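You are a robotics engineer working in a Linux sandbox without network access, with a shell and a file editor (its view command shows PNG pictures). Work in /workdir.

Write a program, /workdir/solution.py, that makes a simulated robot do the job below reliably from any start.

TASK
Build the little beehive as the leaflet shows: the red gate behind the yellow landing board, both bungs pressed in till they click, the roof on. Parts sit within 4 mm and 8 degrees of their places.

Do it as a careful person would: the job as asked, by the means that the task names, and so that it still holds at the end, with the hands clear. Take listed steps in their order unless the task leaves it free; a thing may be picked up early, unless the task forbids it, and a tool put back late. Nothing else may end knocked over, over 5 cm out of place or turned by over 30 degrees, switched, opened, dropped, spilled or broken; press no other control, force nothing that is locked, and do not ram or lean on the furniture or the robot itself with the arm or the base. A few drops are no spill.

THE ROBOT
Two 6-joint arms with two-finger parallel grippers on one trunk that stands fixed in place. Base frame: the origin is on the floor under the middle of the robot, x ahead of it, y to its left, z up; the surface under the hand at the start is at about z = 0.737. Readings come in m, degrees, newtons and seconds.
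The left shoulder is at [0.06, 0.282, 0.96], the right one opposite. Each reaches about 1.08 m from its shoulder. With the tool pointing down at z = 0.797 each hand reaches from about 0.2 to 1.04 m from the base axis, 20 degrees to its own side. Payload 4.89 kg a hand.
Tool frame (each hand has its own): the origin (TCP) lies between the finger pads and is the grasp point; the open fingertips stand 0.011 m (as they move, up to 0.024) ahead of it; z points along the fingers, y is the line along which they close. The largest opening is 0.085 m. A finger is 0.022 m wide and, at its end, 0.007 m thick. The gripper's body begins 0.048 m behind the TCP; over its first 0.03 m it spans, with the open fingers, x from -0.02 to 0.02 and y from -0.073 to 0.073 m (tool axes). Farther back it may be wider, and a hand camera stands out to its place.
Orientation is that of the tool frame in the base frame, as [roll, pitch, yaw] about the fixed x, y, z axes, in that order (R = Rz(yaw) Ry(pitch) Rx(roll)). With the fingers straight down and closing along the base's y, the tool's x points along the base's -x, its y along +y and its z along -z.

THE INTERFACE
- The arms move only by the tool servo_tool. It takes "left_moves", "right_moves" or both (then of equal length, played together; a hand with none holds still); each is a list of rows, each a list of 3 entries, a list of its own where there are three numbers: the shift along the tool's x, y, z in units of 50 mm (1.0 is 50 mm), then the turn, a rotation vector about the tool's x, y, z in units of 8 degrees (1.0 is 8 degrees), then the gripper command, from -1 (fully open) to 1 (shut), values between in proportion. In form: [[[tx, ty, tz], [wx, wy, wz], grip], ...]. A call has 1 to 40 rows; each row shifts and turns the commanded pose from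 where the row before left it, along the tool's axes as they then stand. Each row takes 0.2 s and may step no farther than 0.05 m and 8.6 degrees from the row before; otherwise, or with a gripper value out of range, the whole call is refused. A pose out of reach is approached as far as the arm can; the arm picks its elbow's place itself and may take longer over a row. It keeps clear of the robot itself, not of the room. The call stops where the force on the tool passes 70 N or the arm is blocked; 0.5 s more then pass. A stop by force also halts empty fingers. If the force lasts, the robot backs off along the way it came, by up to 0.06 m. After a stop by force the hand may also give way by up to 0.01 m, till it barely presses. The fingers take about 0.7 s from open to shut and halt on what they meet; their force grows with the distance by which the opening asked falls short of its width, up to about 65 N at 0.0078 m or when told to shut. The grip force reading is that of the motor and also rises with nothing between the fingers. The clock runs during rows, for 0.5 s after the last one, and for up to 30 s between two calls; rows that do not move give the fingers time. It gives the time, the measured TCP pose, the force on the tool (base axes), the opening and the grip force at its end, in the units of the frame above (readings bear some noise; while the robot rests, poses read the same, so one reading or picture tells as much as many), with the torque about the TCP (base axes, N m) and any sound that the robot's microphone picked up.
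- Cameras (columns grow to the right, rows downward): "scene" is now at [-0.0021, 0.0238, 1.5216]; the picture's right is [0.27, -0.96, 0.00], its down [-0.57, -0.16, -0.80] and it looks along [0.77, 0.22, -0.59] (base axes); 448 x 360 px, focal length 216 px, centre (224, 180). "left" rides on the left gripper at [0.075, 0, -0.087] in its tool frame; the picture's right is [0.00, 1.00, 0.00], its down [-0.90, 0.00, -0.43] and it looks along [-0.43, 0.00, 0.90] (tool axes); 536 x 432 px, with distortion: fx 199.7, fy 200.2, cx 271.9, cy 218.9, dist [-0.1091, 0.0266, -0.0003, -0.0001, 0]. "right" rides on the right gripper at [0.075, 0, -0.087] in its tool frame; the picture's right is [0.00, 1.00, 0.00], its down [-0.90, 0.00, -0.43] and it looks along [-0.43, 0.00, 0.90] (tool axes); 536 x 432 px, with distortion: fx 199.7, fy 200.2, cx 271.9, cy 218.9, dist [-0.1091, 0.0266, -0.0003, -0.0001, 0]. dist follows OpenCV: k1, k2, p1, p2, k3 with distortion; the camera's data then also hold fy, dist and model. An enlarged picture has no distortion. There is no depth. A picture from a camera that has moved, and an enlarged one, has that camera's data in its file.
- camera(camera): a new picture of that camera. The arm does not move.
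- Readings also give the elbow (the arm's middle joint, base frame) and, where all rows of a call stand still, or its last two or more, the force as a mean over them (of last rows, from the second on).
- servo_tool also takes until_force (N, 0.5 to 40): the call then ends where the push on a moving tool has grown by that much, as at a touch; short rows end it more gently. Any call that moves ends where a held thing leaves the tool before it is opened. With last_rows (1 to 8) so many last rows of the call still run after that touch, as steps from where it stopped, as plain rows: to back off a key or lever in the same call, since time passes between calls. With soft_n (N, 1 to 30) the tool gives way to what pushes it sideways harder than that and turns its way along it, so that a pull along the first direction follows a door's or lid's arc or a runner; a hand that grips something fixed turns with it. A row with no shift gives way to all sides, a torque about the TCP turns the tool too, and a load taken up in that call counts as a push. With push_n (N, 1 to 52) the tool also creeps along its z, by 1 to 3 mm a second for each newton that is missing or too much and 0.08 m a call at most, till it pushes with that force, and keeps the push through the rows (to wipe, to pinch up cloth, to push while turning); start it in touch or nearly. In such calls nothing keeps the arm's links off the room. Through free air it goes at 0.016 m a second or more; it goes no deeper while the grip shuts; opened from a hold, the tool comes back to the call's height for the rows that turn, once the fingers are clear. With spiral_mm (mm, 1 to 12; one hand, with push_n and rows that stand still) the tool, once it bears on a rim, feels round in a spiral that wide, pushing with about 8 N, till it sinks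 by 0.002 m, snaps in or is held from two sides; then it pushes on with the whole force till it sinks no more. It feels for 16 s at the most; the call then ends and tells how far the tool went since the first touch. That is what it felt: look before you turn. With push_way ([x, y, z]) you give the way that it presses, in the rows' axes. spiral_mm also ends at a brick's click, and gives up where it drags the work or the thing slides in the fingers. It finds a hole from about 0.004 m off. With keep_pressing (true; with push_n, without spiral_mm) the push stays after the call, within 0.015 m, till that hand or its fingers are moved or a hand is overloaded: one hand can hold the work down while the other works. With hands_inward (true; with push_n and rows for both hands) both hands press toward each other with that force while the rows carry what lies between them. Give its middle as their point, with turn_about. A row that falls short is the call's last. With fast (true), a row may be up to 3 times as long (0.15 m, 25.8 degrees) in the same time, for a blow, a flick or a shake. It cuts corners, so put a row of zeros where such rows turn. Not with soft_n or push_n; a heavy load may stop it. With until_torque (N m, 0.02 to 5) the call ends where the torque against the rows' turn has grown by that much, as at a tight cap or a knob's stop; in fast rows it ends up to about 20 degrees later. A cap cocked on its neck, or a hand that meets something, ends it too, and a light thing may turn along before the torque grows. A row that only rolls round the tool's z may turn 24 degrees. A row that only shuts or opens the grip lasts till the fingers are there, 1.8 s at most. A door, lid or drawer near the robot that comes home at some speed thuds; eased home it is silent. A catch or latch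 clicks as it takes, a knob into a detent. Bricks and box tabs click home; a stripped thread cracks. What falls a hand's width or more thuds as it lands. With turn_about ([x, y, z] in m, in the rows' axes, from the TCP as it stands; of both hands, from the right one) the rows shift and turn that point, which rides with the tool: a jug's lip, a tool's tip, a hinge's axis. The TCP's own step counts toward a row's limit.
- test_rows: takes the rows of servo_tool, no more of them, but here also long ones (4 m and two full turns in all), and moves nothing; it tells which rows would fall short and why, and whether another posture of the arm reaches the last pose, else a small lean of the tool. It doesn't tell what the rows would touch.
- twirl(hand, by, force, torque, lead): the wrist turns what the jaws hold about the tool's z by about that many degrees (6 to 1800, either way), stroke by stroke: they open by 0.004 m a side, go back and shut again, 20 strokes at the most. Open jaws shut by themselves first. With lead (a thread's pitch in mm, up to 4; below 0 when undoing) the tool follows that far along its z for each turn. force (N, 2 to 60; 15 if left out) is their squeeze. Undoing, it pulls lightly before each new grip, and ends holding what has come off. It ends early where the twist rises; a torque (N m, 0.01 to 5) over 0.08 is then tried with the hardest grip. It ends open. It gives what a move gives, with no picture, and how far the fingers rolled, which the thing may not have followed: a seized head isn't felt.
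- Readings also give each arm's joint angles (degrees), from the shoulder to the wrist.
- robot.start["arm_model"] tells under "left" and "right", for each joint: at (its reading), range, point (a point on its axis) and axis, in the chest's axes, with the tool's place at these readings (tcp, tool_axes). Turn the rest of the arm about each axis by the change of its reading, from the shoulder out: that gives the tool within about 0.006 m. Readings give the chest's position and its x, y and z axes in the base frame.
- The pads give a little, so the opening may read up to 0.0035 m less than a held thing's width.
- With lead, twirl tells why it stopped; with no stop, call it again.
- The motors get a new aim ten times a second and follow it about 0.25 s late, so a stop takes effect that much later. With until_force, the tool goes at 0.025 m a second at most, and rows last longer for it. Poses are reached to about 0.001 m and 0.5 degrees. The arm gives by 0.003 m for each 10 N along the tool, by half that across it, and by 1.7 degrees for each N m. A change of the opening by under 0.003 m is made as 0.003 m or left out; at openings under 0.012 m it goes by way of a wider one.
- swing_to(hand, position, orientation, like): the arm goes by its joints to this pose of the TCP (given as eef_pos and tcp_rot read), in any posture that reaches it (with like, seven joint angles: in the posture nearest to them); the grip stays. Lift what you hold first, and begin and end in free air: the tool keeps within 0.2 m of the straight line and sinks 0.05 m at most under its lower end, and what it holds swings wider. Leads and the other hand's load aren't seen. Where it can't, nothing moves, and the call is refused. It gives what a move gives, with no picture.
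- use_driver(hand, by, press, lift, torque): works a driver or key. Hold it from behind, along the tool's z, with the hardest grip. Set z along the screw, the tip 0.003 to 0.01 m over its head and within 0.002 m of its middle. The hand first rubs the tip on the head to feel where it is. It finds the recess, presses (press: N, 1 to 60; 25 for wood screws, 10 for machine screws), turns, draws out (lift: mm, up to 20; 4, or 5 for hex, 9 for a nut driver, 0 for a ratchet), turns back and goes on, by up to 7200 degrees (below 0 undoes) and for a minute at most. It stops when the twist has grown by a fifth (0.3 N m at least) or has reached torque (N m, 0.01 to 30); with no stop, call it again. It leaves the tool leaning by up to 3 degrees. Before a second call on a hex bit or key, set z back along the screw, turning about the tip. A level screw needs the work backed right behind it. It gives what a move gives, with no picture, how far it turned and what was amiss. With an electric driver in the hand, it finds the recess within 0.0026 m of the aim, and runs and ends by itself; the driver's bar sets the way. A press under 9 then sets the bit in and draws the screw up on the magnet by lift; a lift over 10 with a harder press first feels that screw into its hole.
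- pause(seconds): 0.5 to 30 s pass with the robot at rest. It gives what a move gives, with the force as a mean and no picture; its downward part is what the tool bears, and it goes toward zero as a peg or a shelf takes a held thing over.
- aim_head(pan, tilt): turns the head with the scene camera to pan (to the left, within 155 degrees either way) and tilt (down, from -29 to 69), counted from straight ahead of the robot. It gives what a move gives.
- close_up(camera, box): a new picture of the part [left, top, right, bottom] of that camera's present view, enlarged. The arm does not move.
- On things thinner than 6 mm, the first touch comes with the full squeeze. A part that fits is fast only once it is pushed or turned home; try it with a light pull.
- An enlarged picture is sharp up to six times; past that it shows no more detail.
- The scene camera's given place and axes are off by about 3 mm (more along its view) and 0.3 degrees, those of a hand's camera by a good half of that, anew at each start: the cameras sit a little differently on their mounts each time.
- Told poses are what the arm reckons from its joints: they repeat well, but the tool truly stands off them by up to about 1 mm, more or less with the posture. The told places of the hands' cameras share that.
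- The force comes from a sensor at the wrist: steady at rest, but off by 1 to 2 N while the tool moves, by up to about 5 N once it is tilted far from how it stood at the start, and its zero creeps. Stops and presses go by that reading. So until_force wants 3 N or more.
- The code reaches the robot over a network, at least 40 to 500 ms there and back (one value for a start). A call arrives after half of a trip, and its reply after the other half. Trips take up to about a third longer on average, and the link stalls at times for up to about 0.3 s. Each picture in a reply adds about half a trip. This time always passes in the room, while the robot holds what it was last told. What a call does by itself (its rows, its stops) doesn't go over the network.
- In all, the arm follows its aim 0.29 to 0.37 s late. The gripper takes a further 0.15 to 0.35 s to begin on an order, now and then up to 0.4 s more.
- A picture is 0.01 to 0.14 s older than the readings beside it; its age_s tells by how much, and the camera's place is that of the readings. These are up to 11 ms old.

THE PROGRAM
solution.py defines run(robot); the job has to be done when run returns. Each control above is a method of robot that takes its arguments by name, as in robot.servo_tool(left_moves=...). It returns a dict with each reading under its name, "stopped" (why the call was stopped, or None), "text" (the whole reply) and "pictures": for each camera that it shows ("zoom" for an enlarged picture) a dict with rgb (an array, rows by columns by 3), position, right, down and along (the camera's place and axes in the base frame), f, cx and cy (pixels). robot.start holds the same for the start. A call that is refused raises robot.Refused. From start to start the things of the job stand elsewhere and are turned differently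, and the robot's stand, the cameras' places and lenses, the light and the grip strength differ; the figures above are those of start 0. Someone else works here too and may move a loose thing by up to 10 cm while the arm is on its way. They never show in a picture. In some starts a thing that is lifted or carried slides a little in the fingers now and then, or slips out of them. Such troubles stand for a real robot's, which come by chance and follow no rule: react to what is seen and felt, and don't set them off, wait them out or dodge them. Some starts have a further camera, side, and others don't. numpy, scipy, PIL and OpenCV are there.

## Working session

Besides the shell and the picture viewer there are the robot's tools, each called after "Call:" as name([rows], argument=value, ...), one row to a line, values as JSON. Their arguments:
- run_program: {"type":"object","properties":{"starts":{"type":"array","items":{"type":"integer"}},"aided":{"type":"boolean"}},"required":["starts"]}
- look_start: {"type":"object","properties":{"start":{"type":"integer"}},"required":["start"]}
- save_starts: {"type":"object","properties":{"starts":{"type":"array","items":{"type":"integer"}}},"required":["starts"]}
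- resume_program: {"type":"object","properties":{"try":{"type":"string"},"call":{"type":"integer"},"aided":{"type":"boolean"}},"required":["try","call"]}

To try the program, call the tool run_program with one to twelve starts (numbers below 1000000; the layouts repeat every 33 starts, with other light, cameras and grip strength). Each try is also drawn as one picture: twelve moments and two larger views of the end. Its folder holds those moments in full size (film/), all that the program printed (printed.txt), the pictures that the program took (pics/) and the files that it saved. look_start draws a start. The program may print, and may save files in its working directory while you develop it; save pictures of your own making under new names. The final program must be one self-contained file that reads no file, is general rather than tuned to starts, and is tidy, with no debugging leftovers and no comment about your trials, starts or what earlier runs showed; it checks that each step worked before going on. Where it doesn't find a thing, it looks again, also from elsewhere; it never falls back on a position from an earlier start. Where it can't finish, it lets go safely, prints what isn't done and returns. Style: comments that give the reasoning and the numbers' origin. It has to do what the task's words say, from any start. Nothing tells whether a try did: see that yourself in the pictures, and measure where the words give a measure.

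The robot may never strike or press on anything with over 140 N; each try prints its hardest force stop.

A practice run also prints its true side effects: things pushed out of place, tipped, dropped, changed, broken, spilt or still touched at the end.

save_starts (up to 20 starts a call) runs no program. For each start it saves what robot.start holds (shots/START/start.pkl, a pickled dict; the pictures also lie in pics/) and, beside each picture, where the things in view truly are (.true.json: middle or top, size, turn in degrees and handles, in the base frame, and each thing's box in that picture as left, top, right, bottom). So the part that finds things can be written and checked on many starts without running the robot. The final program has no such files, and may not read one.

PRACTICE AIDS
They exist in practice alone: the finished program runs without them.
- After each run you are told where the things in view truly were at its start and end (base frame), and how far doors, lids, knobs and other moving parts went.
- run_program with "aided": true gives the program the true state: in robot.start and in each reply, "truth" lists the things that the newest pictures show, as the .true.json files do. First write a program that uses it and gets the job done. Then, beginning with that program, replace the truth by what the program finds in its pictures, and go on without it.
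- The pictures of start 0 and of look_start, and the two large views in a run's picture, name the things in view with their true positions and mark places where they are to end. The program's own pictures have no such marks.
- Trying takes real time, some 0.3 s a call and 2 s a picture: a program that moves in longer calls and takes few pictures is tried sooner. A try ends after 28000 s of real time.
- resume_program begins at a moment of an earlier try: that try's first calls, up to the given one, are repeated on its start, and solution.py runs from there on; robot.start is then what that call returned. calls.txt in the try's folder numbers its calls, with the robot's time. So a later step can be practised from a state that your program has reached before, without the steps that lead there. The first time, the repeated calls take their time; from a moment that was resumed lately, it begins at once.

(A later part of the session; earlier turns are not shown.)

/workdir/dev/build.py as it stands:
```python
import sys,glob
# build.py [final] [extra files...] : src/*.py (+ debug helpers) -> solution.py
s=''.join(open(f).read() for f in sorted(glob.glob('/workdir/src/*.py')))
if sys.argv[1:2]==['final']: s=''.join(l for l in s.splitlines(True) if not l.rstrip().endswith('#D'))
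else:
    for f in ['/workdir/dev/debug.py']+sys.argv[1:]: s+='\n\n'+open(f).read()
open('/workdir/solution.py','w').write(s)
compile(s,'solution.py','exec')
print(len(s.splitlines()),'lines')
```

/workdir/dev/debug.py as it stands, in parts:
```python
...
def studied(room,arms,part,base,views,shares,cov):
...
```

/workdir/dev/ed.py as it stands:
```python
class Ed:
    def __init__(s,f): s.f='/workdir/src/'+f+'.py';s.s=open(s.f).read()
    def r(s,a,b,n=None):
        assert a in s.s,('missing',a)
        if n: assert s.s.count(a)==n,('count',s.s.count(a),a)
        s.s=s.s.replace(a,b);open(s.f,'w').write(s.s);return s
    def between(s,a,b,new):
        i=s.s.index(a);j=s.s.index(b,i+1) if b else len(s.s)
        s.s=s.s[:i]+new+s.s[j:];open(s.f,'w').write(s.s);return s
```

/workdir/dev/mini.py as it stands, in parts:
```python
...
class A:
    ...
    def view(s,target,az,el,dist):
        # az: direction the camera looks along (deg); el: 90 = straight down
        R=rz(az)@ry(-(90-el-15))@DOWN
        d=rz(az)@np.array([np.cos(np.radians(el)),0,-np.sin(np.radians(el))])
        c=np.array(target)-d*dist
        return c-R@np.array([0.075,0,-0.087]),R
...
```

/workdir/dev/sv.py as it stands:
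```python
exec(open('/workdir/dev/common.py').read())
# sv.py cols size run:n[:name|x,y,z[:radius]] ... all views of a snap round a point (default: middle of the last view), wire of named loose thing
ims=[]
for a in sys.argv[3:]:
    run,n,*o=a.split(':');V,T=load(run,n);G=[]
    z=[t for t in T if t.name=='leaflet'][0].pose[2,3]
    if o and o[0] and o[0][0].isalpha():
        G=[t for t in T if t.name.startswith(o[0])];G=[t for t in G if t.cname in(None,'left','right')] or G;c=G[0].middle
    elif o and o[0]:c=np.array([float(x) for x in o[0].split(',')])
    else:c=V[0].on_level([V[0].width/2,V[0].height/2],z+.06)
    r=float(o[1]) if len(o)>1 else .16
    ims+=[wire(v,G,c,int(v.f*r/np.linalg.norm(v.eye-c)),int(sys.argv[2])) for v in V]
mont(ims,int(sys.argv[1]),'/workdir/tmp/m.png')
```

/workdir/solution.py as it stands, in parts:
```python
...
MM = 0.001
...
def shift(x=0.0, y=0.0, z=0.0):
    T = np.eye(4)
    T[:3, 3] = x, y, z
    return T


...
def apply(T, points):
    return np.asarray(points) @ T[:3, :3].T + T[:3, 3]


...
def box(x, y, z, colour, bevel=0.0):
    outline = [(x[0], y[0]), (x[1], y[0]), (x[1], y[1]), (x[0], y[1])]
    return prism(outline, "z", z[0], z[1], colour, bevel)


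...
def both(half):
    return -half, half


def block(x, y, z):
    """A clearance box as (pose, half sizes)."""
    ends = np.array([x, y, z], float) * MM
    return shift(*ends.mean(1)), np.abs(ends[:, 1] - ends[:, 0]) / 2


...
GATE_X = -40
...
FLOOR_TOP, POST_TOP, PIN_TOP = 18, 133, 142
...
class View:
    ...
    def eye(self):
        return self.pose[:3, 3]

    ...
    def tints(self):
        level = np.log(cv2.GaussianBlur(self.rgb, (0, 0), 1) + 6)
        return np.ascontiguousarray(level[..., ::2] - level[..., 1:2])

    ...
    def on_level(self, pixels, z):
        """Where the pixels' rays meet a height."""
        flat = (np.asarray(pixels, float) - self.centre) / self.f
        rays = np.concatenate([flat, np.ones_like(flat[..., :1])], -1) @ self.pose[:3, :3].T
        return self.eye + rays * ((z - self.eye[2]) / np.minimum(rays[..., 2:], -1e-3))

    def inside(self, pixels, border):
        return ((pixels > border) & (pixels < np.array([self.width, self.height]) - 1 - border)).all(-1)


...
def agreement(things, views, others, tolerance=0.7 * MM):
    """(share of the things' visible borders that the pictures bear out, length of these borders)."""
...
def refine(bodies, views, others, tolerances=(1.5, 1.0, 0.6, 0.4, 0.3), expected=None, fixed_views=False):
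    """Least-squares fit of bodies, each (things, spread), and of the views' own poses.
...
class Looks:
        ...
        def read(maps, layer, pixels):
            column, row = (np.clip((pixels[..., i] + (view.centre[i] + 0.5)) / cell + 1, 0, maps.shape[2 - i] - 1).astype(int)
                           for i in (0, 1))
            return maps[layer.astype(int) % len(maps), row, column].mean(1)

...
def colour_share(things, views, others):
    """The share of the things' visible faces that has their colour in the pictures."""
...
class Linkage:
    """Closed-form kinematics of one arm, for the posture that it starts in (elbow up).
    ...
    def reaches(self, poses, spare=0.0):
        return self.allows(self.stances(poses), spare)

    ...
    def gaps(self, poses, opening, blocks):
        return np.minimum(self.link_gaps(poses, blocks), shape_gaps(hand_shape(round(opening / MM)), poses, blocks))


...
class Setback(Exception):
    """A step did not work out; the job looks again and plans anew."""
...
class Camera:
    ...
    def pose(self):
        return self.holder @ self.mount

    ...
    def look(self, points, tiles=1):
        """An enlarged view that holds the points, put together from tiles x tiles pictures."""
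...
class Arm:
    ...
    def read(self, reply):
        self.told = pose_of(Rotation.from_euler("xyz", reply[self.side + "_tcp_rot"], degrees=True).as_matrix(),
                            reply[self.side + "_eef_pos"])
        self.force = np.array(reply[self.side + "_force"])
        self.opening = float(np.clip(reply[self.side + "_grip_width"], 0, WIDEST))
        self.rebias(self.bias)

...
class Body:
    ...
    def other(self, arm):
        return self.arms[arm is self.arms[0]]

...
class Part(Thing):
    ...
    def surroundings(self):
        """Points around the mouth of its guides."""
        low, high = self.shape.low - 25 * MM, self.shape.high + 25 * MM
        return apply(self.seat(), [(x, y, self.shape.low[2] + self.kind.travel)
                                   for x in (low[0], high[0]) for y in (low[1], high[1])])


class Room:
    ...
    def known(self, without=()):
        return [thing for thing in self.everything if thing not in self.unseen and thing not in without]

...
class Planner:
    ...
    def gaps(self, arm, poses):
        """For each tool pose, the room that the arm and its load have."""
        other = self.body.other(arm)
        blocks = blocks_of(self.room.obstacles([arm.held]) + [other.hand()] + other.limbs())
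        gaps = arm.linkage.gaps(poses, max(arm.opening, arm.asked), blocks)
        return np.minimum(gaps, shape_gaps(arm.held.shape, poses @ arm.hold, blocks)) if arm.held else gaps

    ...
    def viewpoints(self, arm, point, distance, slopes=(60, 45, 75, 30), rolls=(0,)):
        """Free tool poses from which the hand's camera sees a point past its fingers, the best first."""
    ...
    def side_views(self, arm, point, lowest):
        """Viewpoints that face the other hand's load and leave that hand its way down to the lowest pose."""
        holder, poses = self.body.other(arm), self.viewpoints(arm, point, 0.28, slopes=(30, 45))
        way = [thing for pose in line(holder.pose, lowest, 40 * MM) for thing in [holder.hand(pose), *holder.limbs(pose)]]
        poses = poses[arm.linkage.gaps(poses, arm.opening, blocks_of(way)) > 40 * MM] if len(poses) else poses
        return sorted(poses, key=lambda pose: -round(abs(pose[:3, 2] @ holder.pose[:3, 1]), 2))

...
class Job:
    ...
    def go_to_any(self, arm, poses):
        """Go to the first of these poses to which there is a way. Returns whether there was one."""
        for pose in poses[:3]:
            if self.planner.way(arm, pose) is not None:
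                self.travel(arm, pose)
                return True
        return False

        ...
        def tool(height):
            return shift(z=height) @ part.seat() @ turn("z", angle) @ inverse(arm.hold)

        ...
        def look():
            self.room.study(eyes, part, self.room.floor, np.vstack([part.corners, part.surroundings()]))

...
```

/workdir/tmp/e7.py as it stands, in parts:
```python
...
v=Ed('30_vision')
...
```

```bash
cd /workdir && cp solution.py tmp/before_wrap.py && cat > tmp/e12.py <<'E'
import sys;sys.path.insert(0,'dev')
from ed import Ed
def wrap(f,*marks):
    """each mark 'a|b': break the long line between a and b, aligned with the innermost open bracket"""
    e=Ed(f)
    for m in marks:
        a,b=m.split('|')
        L=[l for l in e.s.split('\n') if len(l)>120 and a+' '+b in l and not l.endswith('#D')]
        assert len(L)==1,(m,L)
        l=L[0];i=l.index(a+' '+b)+len(a)
        st=[];q=False
        for k,c in enumerate(l[:i]):
            if c=='"':q=not q
            if q:continue
            if c in '([{':st.append(k)
            if c in ')]}' and st:st.pop()
        ind=st[-1]+1 if st else len(l)-len(l.lstrip())
        e.r(l,l[:i]+'\n'+' '*ind+l[i+1:],1)
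wrap('20_parts','(0, FLOOR_TOP)),|block((GATE_X','"yellow")],|[block','"white", 0.5),|box(both(1.5)','0, "green"),|box(both(16.9)','"wood"),|box(both(35)')
wrap('30_vision','in bodies]|+ [rig[0].doubt')
wrap('35_search','np.cos(_turns),|np.sqrt','/ cell + 1,|0, maps','.min(1)|for thing in things')
wrap('40_reach','np.cross(z, x), z,|joint','< 1.25)|& (np.abs(roll)')
wrap('50_grasps','(bottom - top)),|lean, width','passable=True,|tight=False','lean / 10),|side * lean','range(-36, 37, 9)),|POST_TOP')
wrap('60_robot','/ 0.05).tolist(),|(Rotation')
wrap('70_room','self.wall_rack),|("numbered','where it was",|None if','things[0].pose,|[v.pose')
wrap('80_planner','apply(back, points))|for shape, back','40 * MM)|for thing in [holder','shift(z=-back),|with_part','2 * self.setbacks),|moves[clear]','best[i]),|np.array(drops)','30 * MM],|key=lambda p','else np.inf),|len(kind.turns)','7 * MM),|chain +','-Linkage.TOOL))|for grip')
wrap('90_job','if not arm.held),|key=lambda')
e=Ed('35_search')
e.r('''            likes = np.linalg.norm(tints[::len(tints) // 200 + 1, None] - tints[::len(tints) // 2000 + 1], axis=2) < 0.04
            bare &= np.linalg.norm(view.tints - tints[::len(tints) // 200 + 1][likes.sum(1).argmax()], axis=2) < 0.06
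''','''            some = tints[::len(tints) // 200 + 1]
            likes = np.linalg.norm(some[:, None] - tints[::len(tints) // 2000 + 1], axis=2) < 0.04
            bare &= np.linalg.norm(view.tints - some[likes.sum(1).argmax()], axis=2) < 0.06
''')
e.r('''    if near is not None:
        middles = middles[np.argsort(np.linalg.norm(middles - near, axis=1))[:len(middles) // 10]]  # some 18 cm round it
''','''    if near is not None:  # the nearest tenth of the top reaches some 18 cm round it
        middles = middles[np.argsort(np.linalg.norm(middles - near, axis=1))[:len(middles) // 10]]
''')
e.r('The other poses in which a board would fill nearly the same space: turned over, and turned round if it is square.','The other poses in which a board fills nearly the same space: turned over, or turned round if it is square.')
e=Ed('70_room')
e.r('A setback with this part. One that has fallen may lie otherwise than it seemed, so it is searched for anew.','A setback with this part. A fallen one may lie otherwise than it seemed, so it is searched for anew.')
e.r('''                if base is self.stand is gate.carrier and not (found and colour_share([gate], views, self.known()) > 0.6):
''','''                with_gate = base is self.stand is gate.carrier
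                if with_gate and not (found and colour_share([gate], views, self.known()) > 0.6):
''')
e.r('Better the fit of a standing part, if it is rather in its rack or the hive, or lies. Returns (fit, carrier).',"Better a standing part's fit, if it rather lies or is in its rack or the hive. Returns (fit, carrier).")
e.r('''        studied(self, arms, part, base, views, [agreement(things, views, known)[0] for things, _ in bodies[:2]], refine(bodies, views, known, (0.3,), priors))  #D
''','''        studied(self, arms, part, base, views, [agreement(things, views, known)[0] for things, _ in bodies[:2]], refine.cov)  #D
''')
e.r('refine(bodies, views, known, (0.8, 0.5, 0.35, 0.3), priors)','refine(bodies, views, known, (0.8, 0.5, 0.35, 0.3, 0.3), priors)')
e=Ed('80_planner')
e.r('''        return stances, np.linalg.norm(steps[:, :3, 3], axis=1), np.degrees(Rotation.from_matrix(steps[:, :3, :3]).magnitude())
''','''        angles = np.degrees(Rotation.from_matrix(steps[:, :3, :3]).magnitude())
        return stances, np.linalg.norm(steps[:, :3, 3], axis=1), angles
''')
e.r('how far above it the fingers have room to let go (infinite if that is too far).','how far above it the fingers have room to let go (infinite if too far).')
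e.r('''            linkage = grip.arm.linkage
            if linkage.reaches(poses, 10 * MM).all() and linkage.gaps(poses, grip.width + 24 * MM, blocks).min() > 8 * MM:
''','''            linkage, opening = grip.arm.linkage, grip.width + 24 * MM
            if linkage.reaches(poses, 10 * MM).all() and linkage.gaps(poses, opening, blocks).min() > 8 * MM:
''')
e=Ed('90_job')
e.r('''        sightings = []
        for arm, base, far in [(arm, base, self.body.head.look(base.corners)) for arm, base in marks if base in room.known()]:
''','''        marks = [(arm, base, self.body.head.look(base.corners)) for arm, base in marks if base in room.known()]
        sightings = []
        for arm, base, far in marks:
''')
e.r('''        for poses in (self.planner.viewpoints(arm, point, 0.36, (85, 70, 55)),
                      self.room.rng.permutation(self.planner.viewpoints(arm, point, 0.33, (45, 65), (0, 130, -130))[:20])):
''','''        above = self.planner.viewpoints(arm, point, 0.36, (85, 70, 55))
        aside = self.planner.viewpoints(arm, point, 0.33, (45, 65), (0, 130, -130))
        for poses in (above, room.rng.permutation(aside[:20])):
''')
e.r('''            other = self.body.other(arm)
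            if other not in eyes and self.go_to_any(other, self.planner.side_views(other, part.surroundings().mean(0), tool(0))):
''','''            other, mouth = self.body.other(arm), part.surroundings().mean(0)
            if other not in eyes and self.go_to_any(other, self.planner.side_views(other, mouth, tool(0))):
''')
e=Ed('30_vision')
e.between('    def on_level(','    def inside(','')
e.r("Tolerances are in millimetres. Returns the covariance of the bodies' steps.","Tolerances are in millimetres.")
e.r("    return np.linalg.inv(normal)[:6 * len(bodies), :6 * len(bodies)]","    refine.cov = np.linalg.inv(normal)[:6 * len(bodies), :6 * len(bodies)]  #D")
e=Ed('10_geometry')
e.r('import collections\n','''"""Build the little beehive in the order of its leaflet: walls, gate, frames,
excluder, feeder, crown board, bungs, roof.

The cameras give no depth, and the grooves leave only about a millimetre of
play. So every part is described as a solid shape, and its edges are fitted to
pictures from the head and the hands together. Each step then goes:

  1. plan a grasp that both takes the part and puts it in, with a hand-over
     where one arm cannot do both;
  2. look at the part from just above it, since it may have been moved, and
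     take it; the fingers' opening tells whether it is held;
  3. look at part and seat together, since it may have slid in the fingers,
     line them up, and let it down by feel;
  4. look at how it sits, and press it home if need be; a bung has to click.

A step that fails raises a Setback. The table is then searched again, also for
parts that have fallen over, and the step is planned anew. The class Job at the
end of the file ties this together.
"""

import collections
''',1)
E
python3 tmp/e12.py && python3 dev/build.py final && awk 'length>120 {print FNR": "length}' solution.py; diff tmp/before_wrap.py solution.py | grep '^>' | sed -n 19,140p; grep -rn "on_level" dev/*.py | head -3
```

```text
2657 lines
2115: 122
> """
> 
>     blocks = [block(both(128), both(75), (0, FLOOR_TOP)),
>               block((GATE_X - 45, GATE_X + 45), (-105, -75), (8, FLOOR_TOP))]
>     return Shape([box(*bar, "wood", 0.5) for bar in bars] + [box(*comb, "yellow")],
>                  [block(*sizes) for sizes in (*bars, comb)])
>     return Shape([box(both(3), both(65.5), (-12, 0), "white", 0.5),
>                   box(both(1.5), both(54), (-110, -12), "white", 0.5)],
>     solids = [prism(rim + [(-x, -y) for x, y in rim], "z", -8, 0, "green"),
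>               box(both(16.9), both(47), (-98.5, -8), "green", 4)]
>     return Shape([box(both(128), both(75), (0, CROWN_TOP), "wood"),
>                   box(both(35), both(7), (CROWN_TOP, 24), "cedar", 1.5)],
>     one). Tolerances are in millimetres.
>     doubts = np.concatenate([doubt for _, doubt in bodies]
>                             + [rig[0].doubt * (1e-3 if fixed_views else 1) for rig in rigs])
>             some = tints[::len(tints) // 200 + 1]
>             likes = np.linalg.norm(some[:, None] - tints[::len(tints) // 2000 + 1], axis=2) < 0.04
>             bare &= np.linalg.norm(view.tints - some[likes.sum(1).argmax()], axis=2) < 0.06
>     DIRECTIONS = np.c_[np.sqrt(1 - _heights ** 2) * np.cos(_turns),
>                        np.sqrt(1 - _heights ** 2) * np.sin(_turns), _heights]
>             column, row = (np.clip((pixels[..., i] + (view.centre[i] + 0.5)) / cell + 1,
>                                    0, maps.shape[2 - i] - 1).astype(int)
>     shares = [thing.shape.entries(apply(inverse(thing.pose), eye), apply(inverse(thing.pose), feet)).min(1)
>               for thing in things]
>     if near is not None:  # the nearest tenth of the top reaches some 18 cm round it
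>         middles = middles[np.argsort(np.linalg.norm(middles - near, axis=1))[:len(middles) // 10]]
>     """The other poses in which a board fills nearly the same space: turned over, or turned round if it is square."""
>         T[..., :3, :] = np.stack([x, np.cross(z, x), z,
>                                   joint + self.aside * side + self.WRIST * link + self.TOOL * z], -1)
>                 & (pitch > -1.4) & (pitch < 2.0) & (np.abs(bend) < 1.25)
>                 & (np.abs(roll) < np.radians(172) - 10 * spare))
>         grasps += pinch(closing, (0, side * (half - depth), top + part * (bottom - top)),
>                         lean, width, 1.5 + lean_cost(lean))
>     def __init__(self, shape, grasps, travel, narrows=(), turns=(0, 180), passable=True,
>                  tight=False, slide=13, before=0):
>         0, (6, -side * 15, 110.4) if lean == 60 else (6, 0, 103.5 + lean / 10),
>         side * lean, 44.6, 1.3 + lean_cost(lean))]
>         "end wall": Kind(end_wall_shape(), edge_grasps(0, 10, 52, 0, 115, wall, range(-36, 37, 9)),
>                          POST_TOP - FLOOR_TOP),
>         rows = [[(T[:3, 3] / 0.05).tolist(),
>                  (Rotation.from_matrix(T[:3, :3]).as_rotvec(degrees=True) / 8).tolist(), grip]
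>         """A setback with this part. A fallen one may lie otherwise than it seemed, so it is searched for anew."""
>         kit += [("plain long wall", place(0, 0, 8), self.wall_rack),
>                 ("numbered long wall", place(0, -45, 8), self.wall_rack),
>                 with_gate = base is self.stand is gate.carrier
>                 if with_gate and not (found and colour_share([gate], views, self.known()) > 0.6):
>         """Better a standing part's fit, if it rather lies or is in its rack or the hive. Returns (fit, carrier)."""
>         refine(bodies, views, known, (0.8, 0.5, 0.35, 0.3, 0.3), priors)
>                 raise Setback(f"the {things[0].name} is not where it was",
>                               None if things[0].carrier in arms else things[0])
>                 results.append((agreement(things, views, known)[0] - 0.01 * width, things[0].pose,
>                                 [v.pose for v in views]))
>         angles = np.degrees(Rotation.from_matrix(steps[:, :3, :3]).magnitude())
>         return stances, np.linalg.norm(steps[:, :3, 3], axis=1), angles
>             shares.append(1 - np.any([shape.hides(apply(back, eye), apply(back, points))
>                                       for shape, back in walls], 0).mean())
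>         way = [thing for pose in line(holder.pose, lowest, 40 * MM)
>                for thing in [holder.hand(pose), *holder.limbs(pose)]]
>                 gaps = np.min([shape_gaps(hand_shape(round(opening / MM)), poses[rows] @ shift(z=-back),
>                                           with_part, 7 * MM)
>             options.append((scraping + 0.3 * clear + 0.2 * slant + self.rng.uniform(0, 2 * self.setbacks),
>                             moves[clear]))
>         """For each tool pose at a seat: how far above it the fingers have room to let go (infinite if too far)."""
>         return {arm: (np.min(costs, axis=0)[i], np.take(kind.turns, best[i]),
>                       np.array(drops)[best[i], np.arange(len(grasps))])
>         spots = sorted(spots[room.table.margins(spots) > part.shape.radius + 30 * MM],
>                        key=lambda p: np.linalg.norm(p - part.middle))
>             costs.append(np.tile(own[rows] - own.min() + np.where(takes, 0, 1.0 if kind.passable else np.inf),
>                                  len(kind.turns)))
>             linkage, opening = grip.arm.linkage, grip.width + 24 * MM
>             if linkage.reaches(poses, 10 * MM).all() and linkage.gaps(poses, opening, blocks).min() > 8 * MM:
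>                 offer(cost + PASSING + costs[index] + ramp(rooms[index], 15 * MM, 7 * MM),
>                       chain + ((1 - chain[-1][0], index),))
>         left, right = (apply(grip.grasp, (0, 0, -Linkage.TOOL))
>                        for grip in sorted((giver, taker), key=lambda g: -g.arm.outward))
>         return sorted((arm for arm in self.body.arms if not arm.held),
>                       key=lambda arm: np.linalg.norm(arm.pose[:3, 3] - point))
>         marks = [(arm, base, self.body.head.look(base.corners)) for arm, base in marks if base in room.known()]
>         for arm, base, far in marks:
>         above = self.planner.viewpoints(arm, point, 0.36, (85, 70, 55))
>         aside = self.planner.viewpoints(arm, point, 0.33, (45, 65), (0, 130, -130))
>         for poses in (above, room.rng.permutation(aside[:20])):
>             other, mouth = self.body.other(arm), part.surroundings().mean(0)
>             if other not in eyes and self.go_to_any(other, self.planner.side_views(other, mouth, tool(0))):
dev/sv.py:10:    else:c=V[0].on_level([V[0].width/2,V[0].height/2],z+.06)
```

```bash
cd /workdir && python3 - <<'E'
import sys;sys.path.insert(0,'dev')
from ed import Ed
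e=Ed('80_planner')
L=[l for l in e.s.split('\n') if len(l)>120 and not l.endswith('#D')];print(L)
s=open('dev/sv.py').read()
s=s.replace("else:c=V[0].on_level([V[0].width/2,V[0].height/2],z+.06)","else:\n        _r=np.r_[(np.array([V[0].width/2,V[0].height/2])-V[0].centre)/V[0].f,1]@V[0].pose[:3,:3].T;c=V[0].eye+_r*(z+.06-V[0].eye[2])/_r[2]")
open('dev/sv.py','w').write(s)
E
sed -n 2113,2117p solution.py
```

```text
['        """All ways to put in every part: (tool poses in the hive\'s frame, low and high; each arm\'s costs; first rows)."""']

    def _seatings(self):
        """All ways to put in every part: (tool poses in the hive's frame, low and high; each arm's costs; first rows)."""
        built, stops, costs = [Thing("floor", self.room.floor.shape, place())], [], []
        for name, home, _ in STEPS:
```

```bash
cd /workdir && python3 - <<'E'
import sys;sys.path.insert(0,'dev')
from ed import Ed
Ed('80_planner').r("(tool poses in the hive's frame, low and high; each arm's costs; first rows)","(tool poses in the hive, low and high; each arm's costs; first rows)")
E
python3 dev/build.py && OMP_NUM_THREADS=1 timeout 500 python3 dev/mock.py 0 9 17 2>&1 | tail -4; python3 dev/build.py final && cp solution.py tmp/final_020.py && grep -c -E "note\(|snap\(|moved\(|studied\(|open\(|pickle|#D" solution.py; python3 -c "import solution"
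```

```text
2723 lines
0 7s 0 L0.0 L0.1 L0.3 L0.3 L1.2 L1.7 L1.4 L1.4 R1.4 R0.8 R1.6 R0.6 L0.6 L0.0 L0.0 L0.0
9 10s 0 L0.1 L0.1 L0.3 L2.6 LRL9.7 LRL8.5 RL3.5 L1.7 L1.2 L1.4 L1.4 L0.9 L2.1 L2.0 L0.6 L0.3 L0.0 L0.2
17 9s 0 mv(-20,-20,-18:3.5 b1) R0.1 R0.6 L0.3 L0.3 L1.2 R1.6 R1.1 R1.1 R1.1 R0.8 R1.7 R1.4 L0.6 L0.3 L0.3 L0.2
2657 lines
0
```

Call:
run_program(starts=[339,347])

```text
start 339: the program ran to its end; ended at 785 s after 422 calls; force stops 0; side effects: none; picture: runs/020_start339/film.png
truly, at the start (base frame, m): hive floor middle [0.895, 0.16, 0.817], turned 86.0 degrees; end wall middle [0.719, -0.077, 0.812], turned -86.0 degrees; end wall middle [0.728, -0.213, 0.812], turned -86.0 degrees; plain long wall middle [0.679, -0.148, 0.812], turned -86.0 degrees; numbered long wall middle [0.63, -0.151, 0.812], turned -86.0 degrees; entrance gate middle [0.742, 0.114, 0.799], turned -112.0 degrees; wax frame middle [0.899, -0.019, 0.823], turned -99.0 degrees; wax frame middle [0.893, -0.052, 0.823], turned -99.0 degrees; wax frame middle [0.888, -0.086, 0.823], turned -99.0 degrees; wax frame middle [0.882, -0.12, 0.823], turned -99.0 degrees; wax frame middle [0.877, -0.153, 0.823], turned -99.0 degrees; queen excluder middle [0.871, -0.185, 0.817], turned -99.0 degrees; syrup feeder middle [0.865, -0.224, 0.823], turned -99.0 degrees; crown board middle [0.697, 0.522, 0.758], turned -97.0 degrees; hive roof middle [0.905, 0.479, 0.788], turned -93.0 degrees; cork bung middle [0.622, 0.275, 0.756], turned -105.0 degrees
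truly, at the end (base frame, m): hive floor middle [0.893, 0.159, 0.817], turned 86.0 degrees; end wall middle [0.869, 0.046, 0.822], turned -4.0 degrees; end wall middle [0.886, 0.274, 0.822], turned -4.0 degrees; plain long wall middle [0.817, 0.164, 0.822], turned 86.0 degrees; numbered long wall middle [0.943, 0.154, 0.822], turned 86.0 degrees; entrance gate middle [0.952, 0.113, 0.809], turned 86.0 degrees; wax frame middle [0.872, 0.072, 0.829], turned -94.0 degrees; wax frame middle [0.874, 0.103, 0.829], turned -94.0 degrees; wax frame middle [0.881, 0.195, 0.829], turned -94.0 degrees; queen excluder middle [0.88, 0.216, 0.823], turned -94.0 degrees; syrup feeder middle [0.883, 0.24, 0.829], turned -94.0 degrees; crown board middle [0.877, 0.161, 0.892], turned -94.0 degrees; hive roof middle [0.877, 0.161, 0.911], turned -95.0 degrees; cork bung middle [0.872, 0.086, 0.891], turned -82.0 degrees; cork bung middle [0.883, 0.236, 0.891], turned 140.0 degrees
The hive is built.

start 347: the program ran to its end; ended at 861 s after 436 calls; force stops 0; side effects: none; picture: runs/020_start347/film.png
truly, at the start (base frame, m): hive floor middle [0.86, 0.069, 0.816], turned -12.0 degrees; end wall middle [0.721, -0.212, 0.811], turned -95.0 degrees; end wall middle [0.708, -0.348, 0.811], turned -95.0 degrees; plain long wall middle [0.67, -0.276, 0.811], turned -95.0 degrees; numbered long wall middle [0.621, -0.271, 0.811], turned -95.0 degrees; entrance gate middle [0.647, -0.034, 0.798], turned -99.0 degrees; wax frame middle [0.837, -0.167, 0.822], turned -77.0 degrees; wax frame middle [0.845, -0.2, 0.822], turned -77.0 degrees; wax frame middle [0.853, -0.233, 0.822], turned -77.0 degrees; wax frame middle [0.861, -0.266, 0.822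], turned -77.0 degrees; wax frame middle [0.869, -0.299, 0.822], turned -77.0 degrees; queen excluder middle [0.876, -0.33, 0.816], turned -77.0 degrees; syrup feeder middle [0.885, -0.369, 0.822], turned -77.0 degrees; crown board middle [0.699, 0.379, 0.757], turned -95.0 degrees; hive roof middle [0.923, 0.348, 0.787], turned -96.0 degrees; cork bung middle [0.689, 0.153, 0.755], turned -153.0 degrees
truly, at the end (base frame, m): hive floor middle [0.812, 0.055, 0.816], turned -38.0 degrees; end wall middle [0.731, 0.136, 0.821], turned -128.0 degrees; end wall middle [0.911, -0.005, 0.821], turned 52.0 degrees; plain long wall middle [0.858, 0.115, 0.821], turned -38.0 degrees; numbered long wall middle [0.78, 0.015, 0.821], turned -38.0 degrees; entrance gate middle [0.741, 0.03, 0.808], turned -38.0 degrees; wax frame middle [0.752, 0.12, 0.828], turned -38.0 degrees; wax frame middle [0.775, 0.1, 0.828], turned -38.0 degrees; wax frame middle [0.8, 0.081, 0.828], turned -38.0 degrees; wax frame middle [0.824, 0.062, 0.828], turned -38.0 degrees; wax frame middle [0.849, 0.044, 0.828], turned -38.0 degrees; queen excluder middle [0.865, 0.031, 0.822], turned -38.0 degrees; syrup feeder middle [0.883, 0.016, 0.828], turned -38.0 degrees; crown board middle [0.822, 0.066, 0.891], turned 142.0 degrees; hive roof middle [0.824, 0.067, 0.91], turned -38.0 degrees; cork bung middle [0.88, 0.02, 0.891], turned 173.0 degrees
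Setback: the bung slipped out of the fingers
The hive is built.
```

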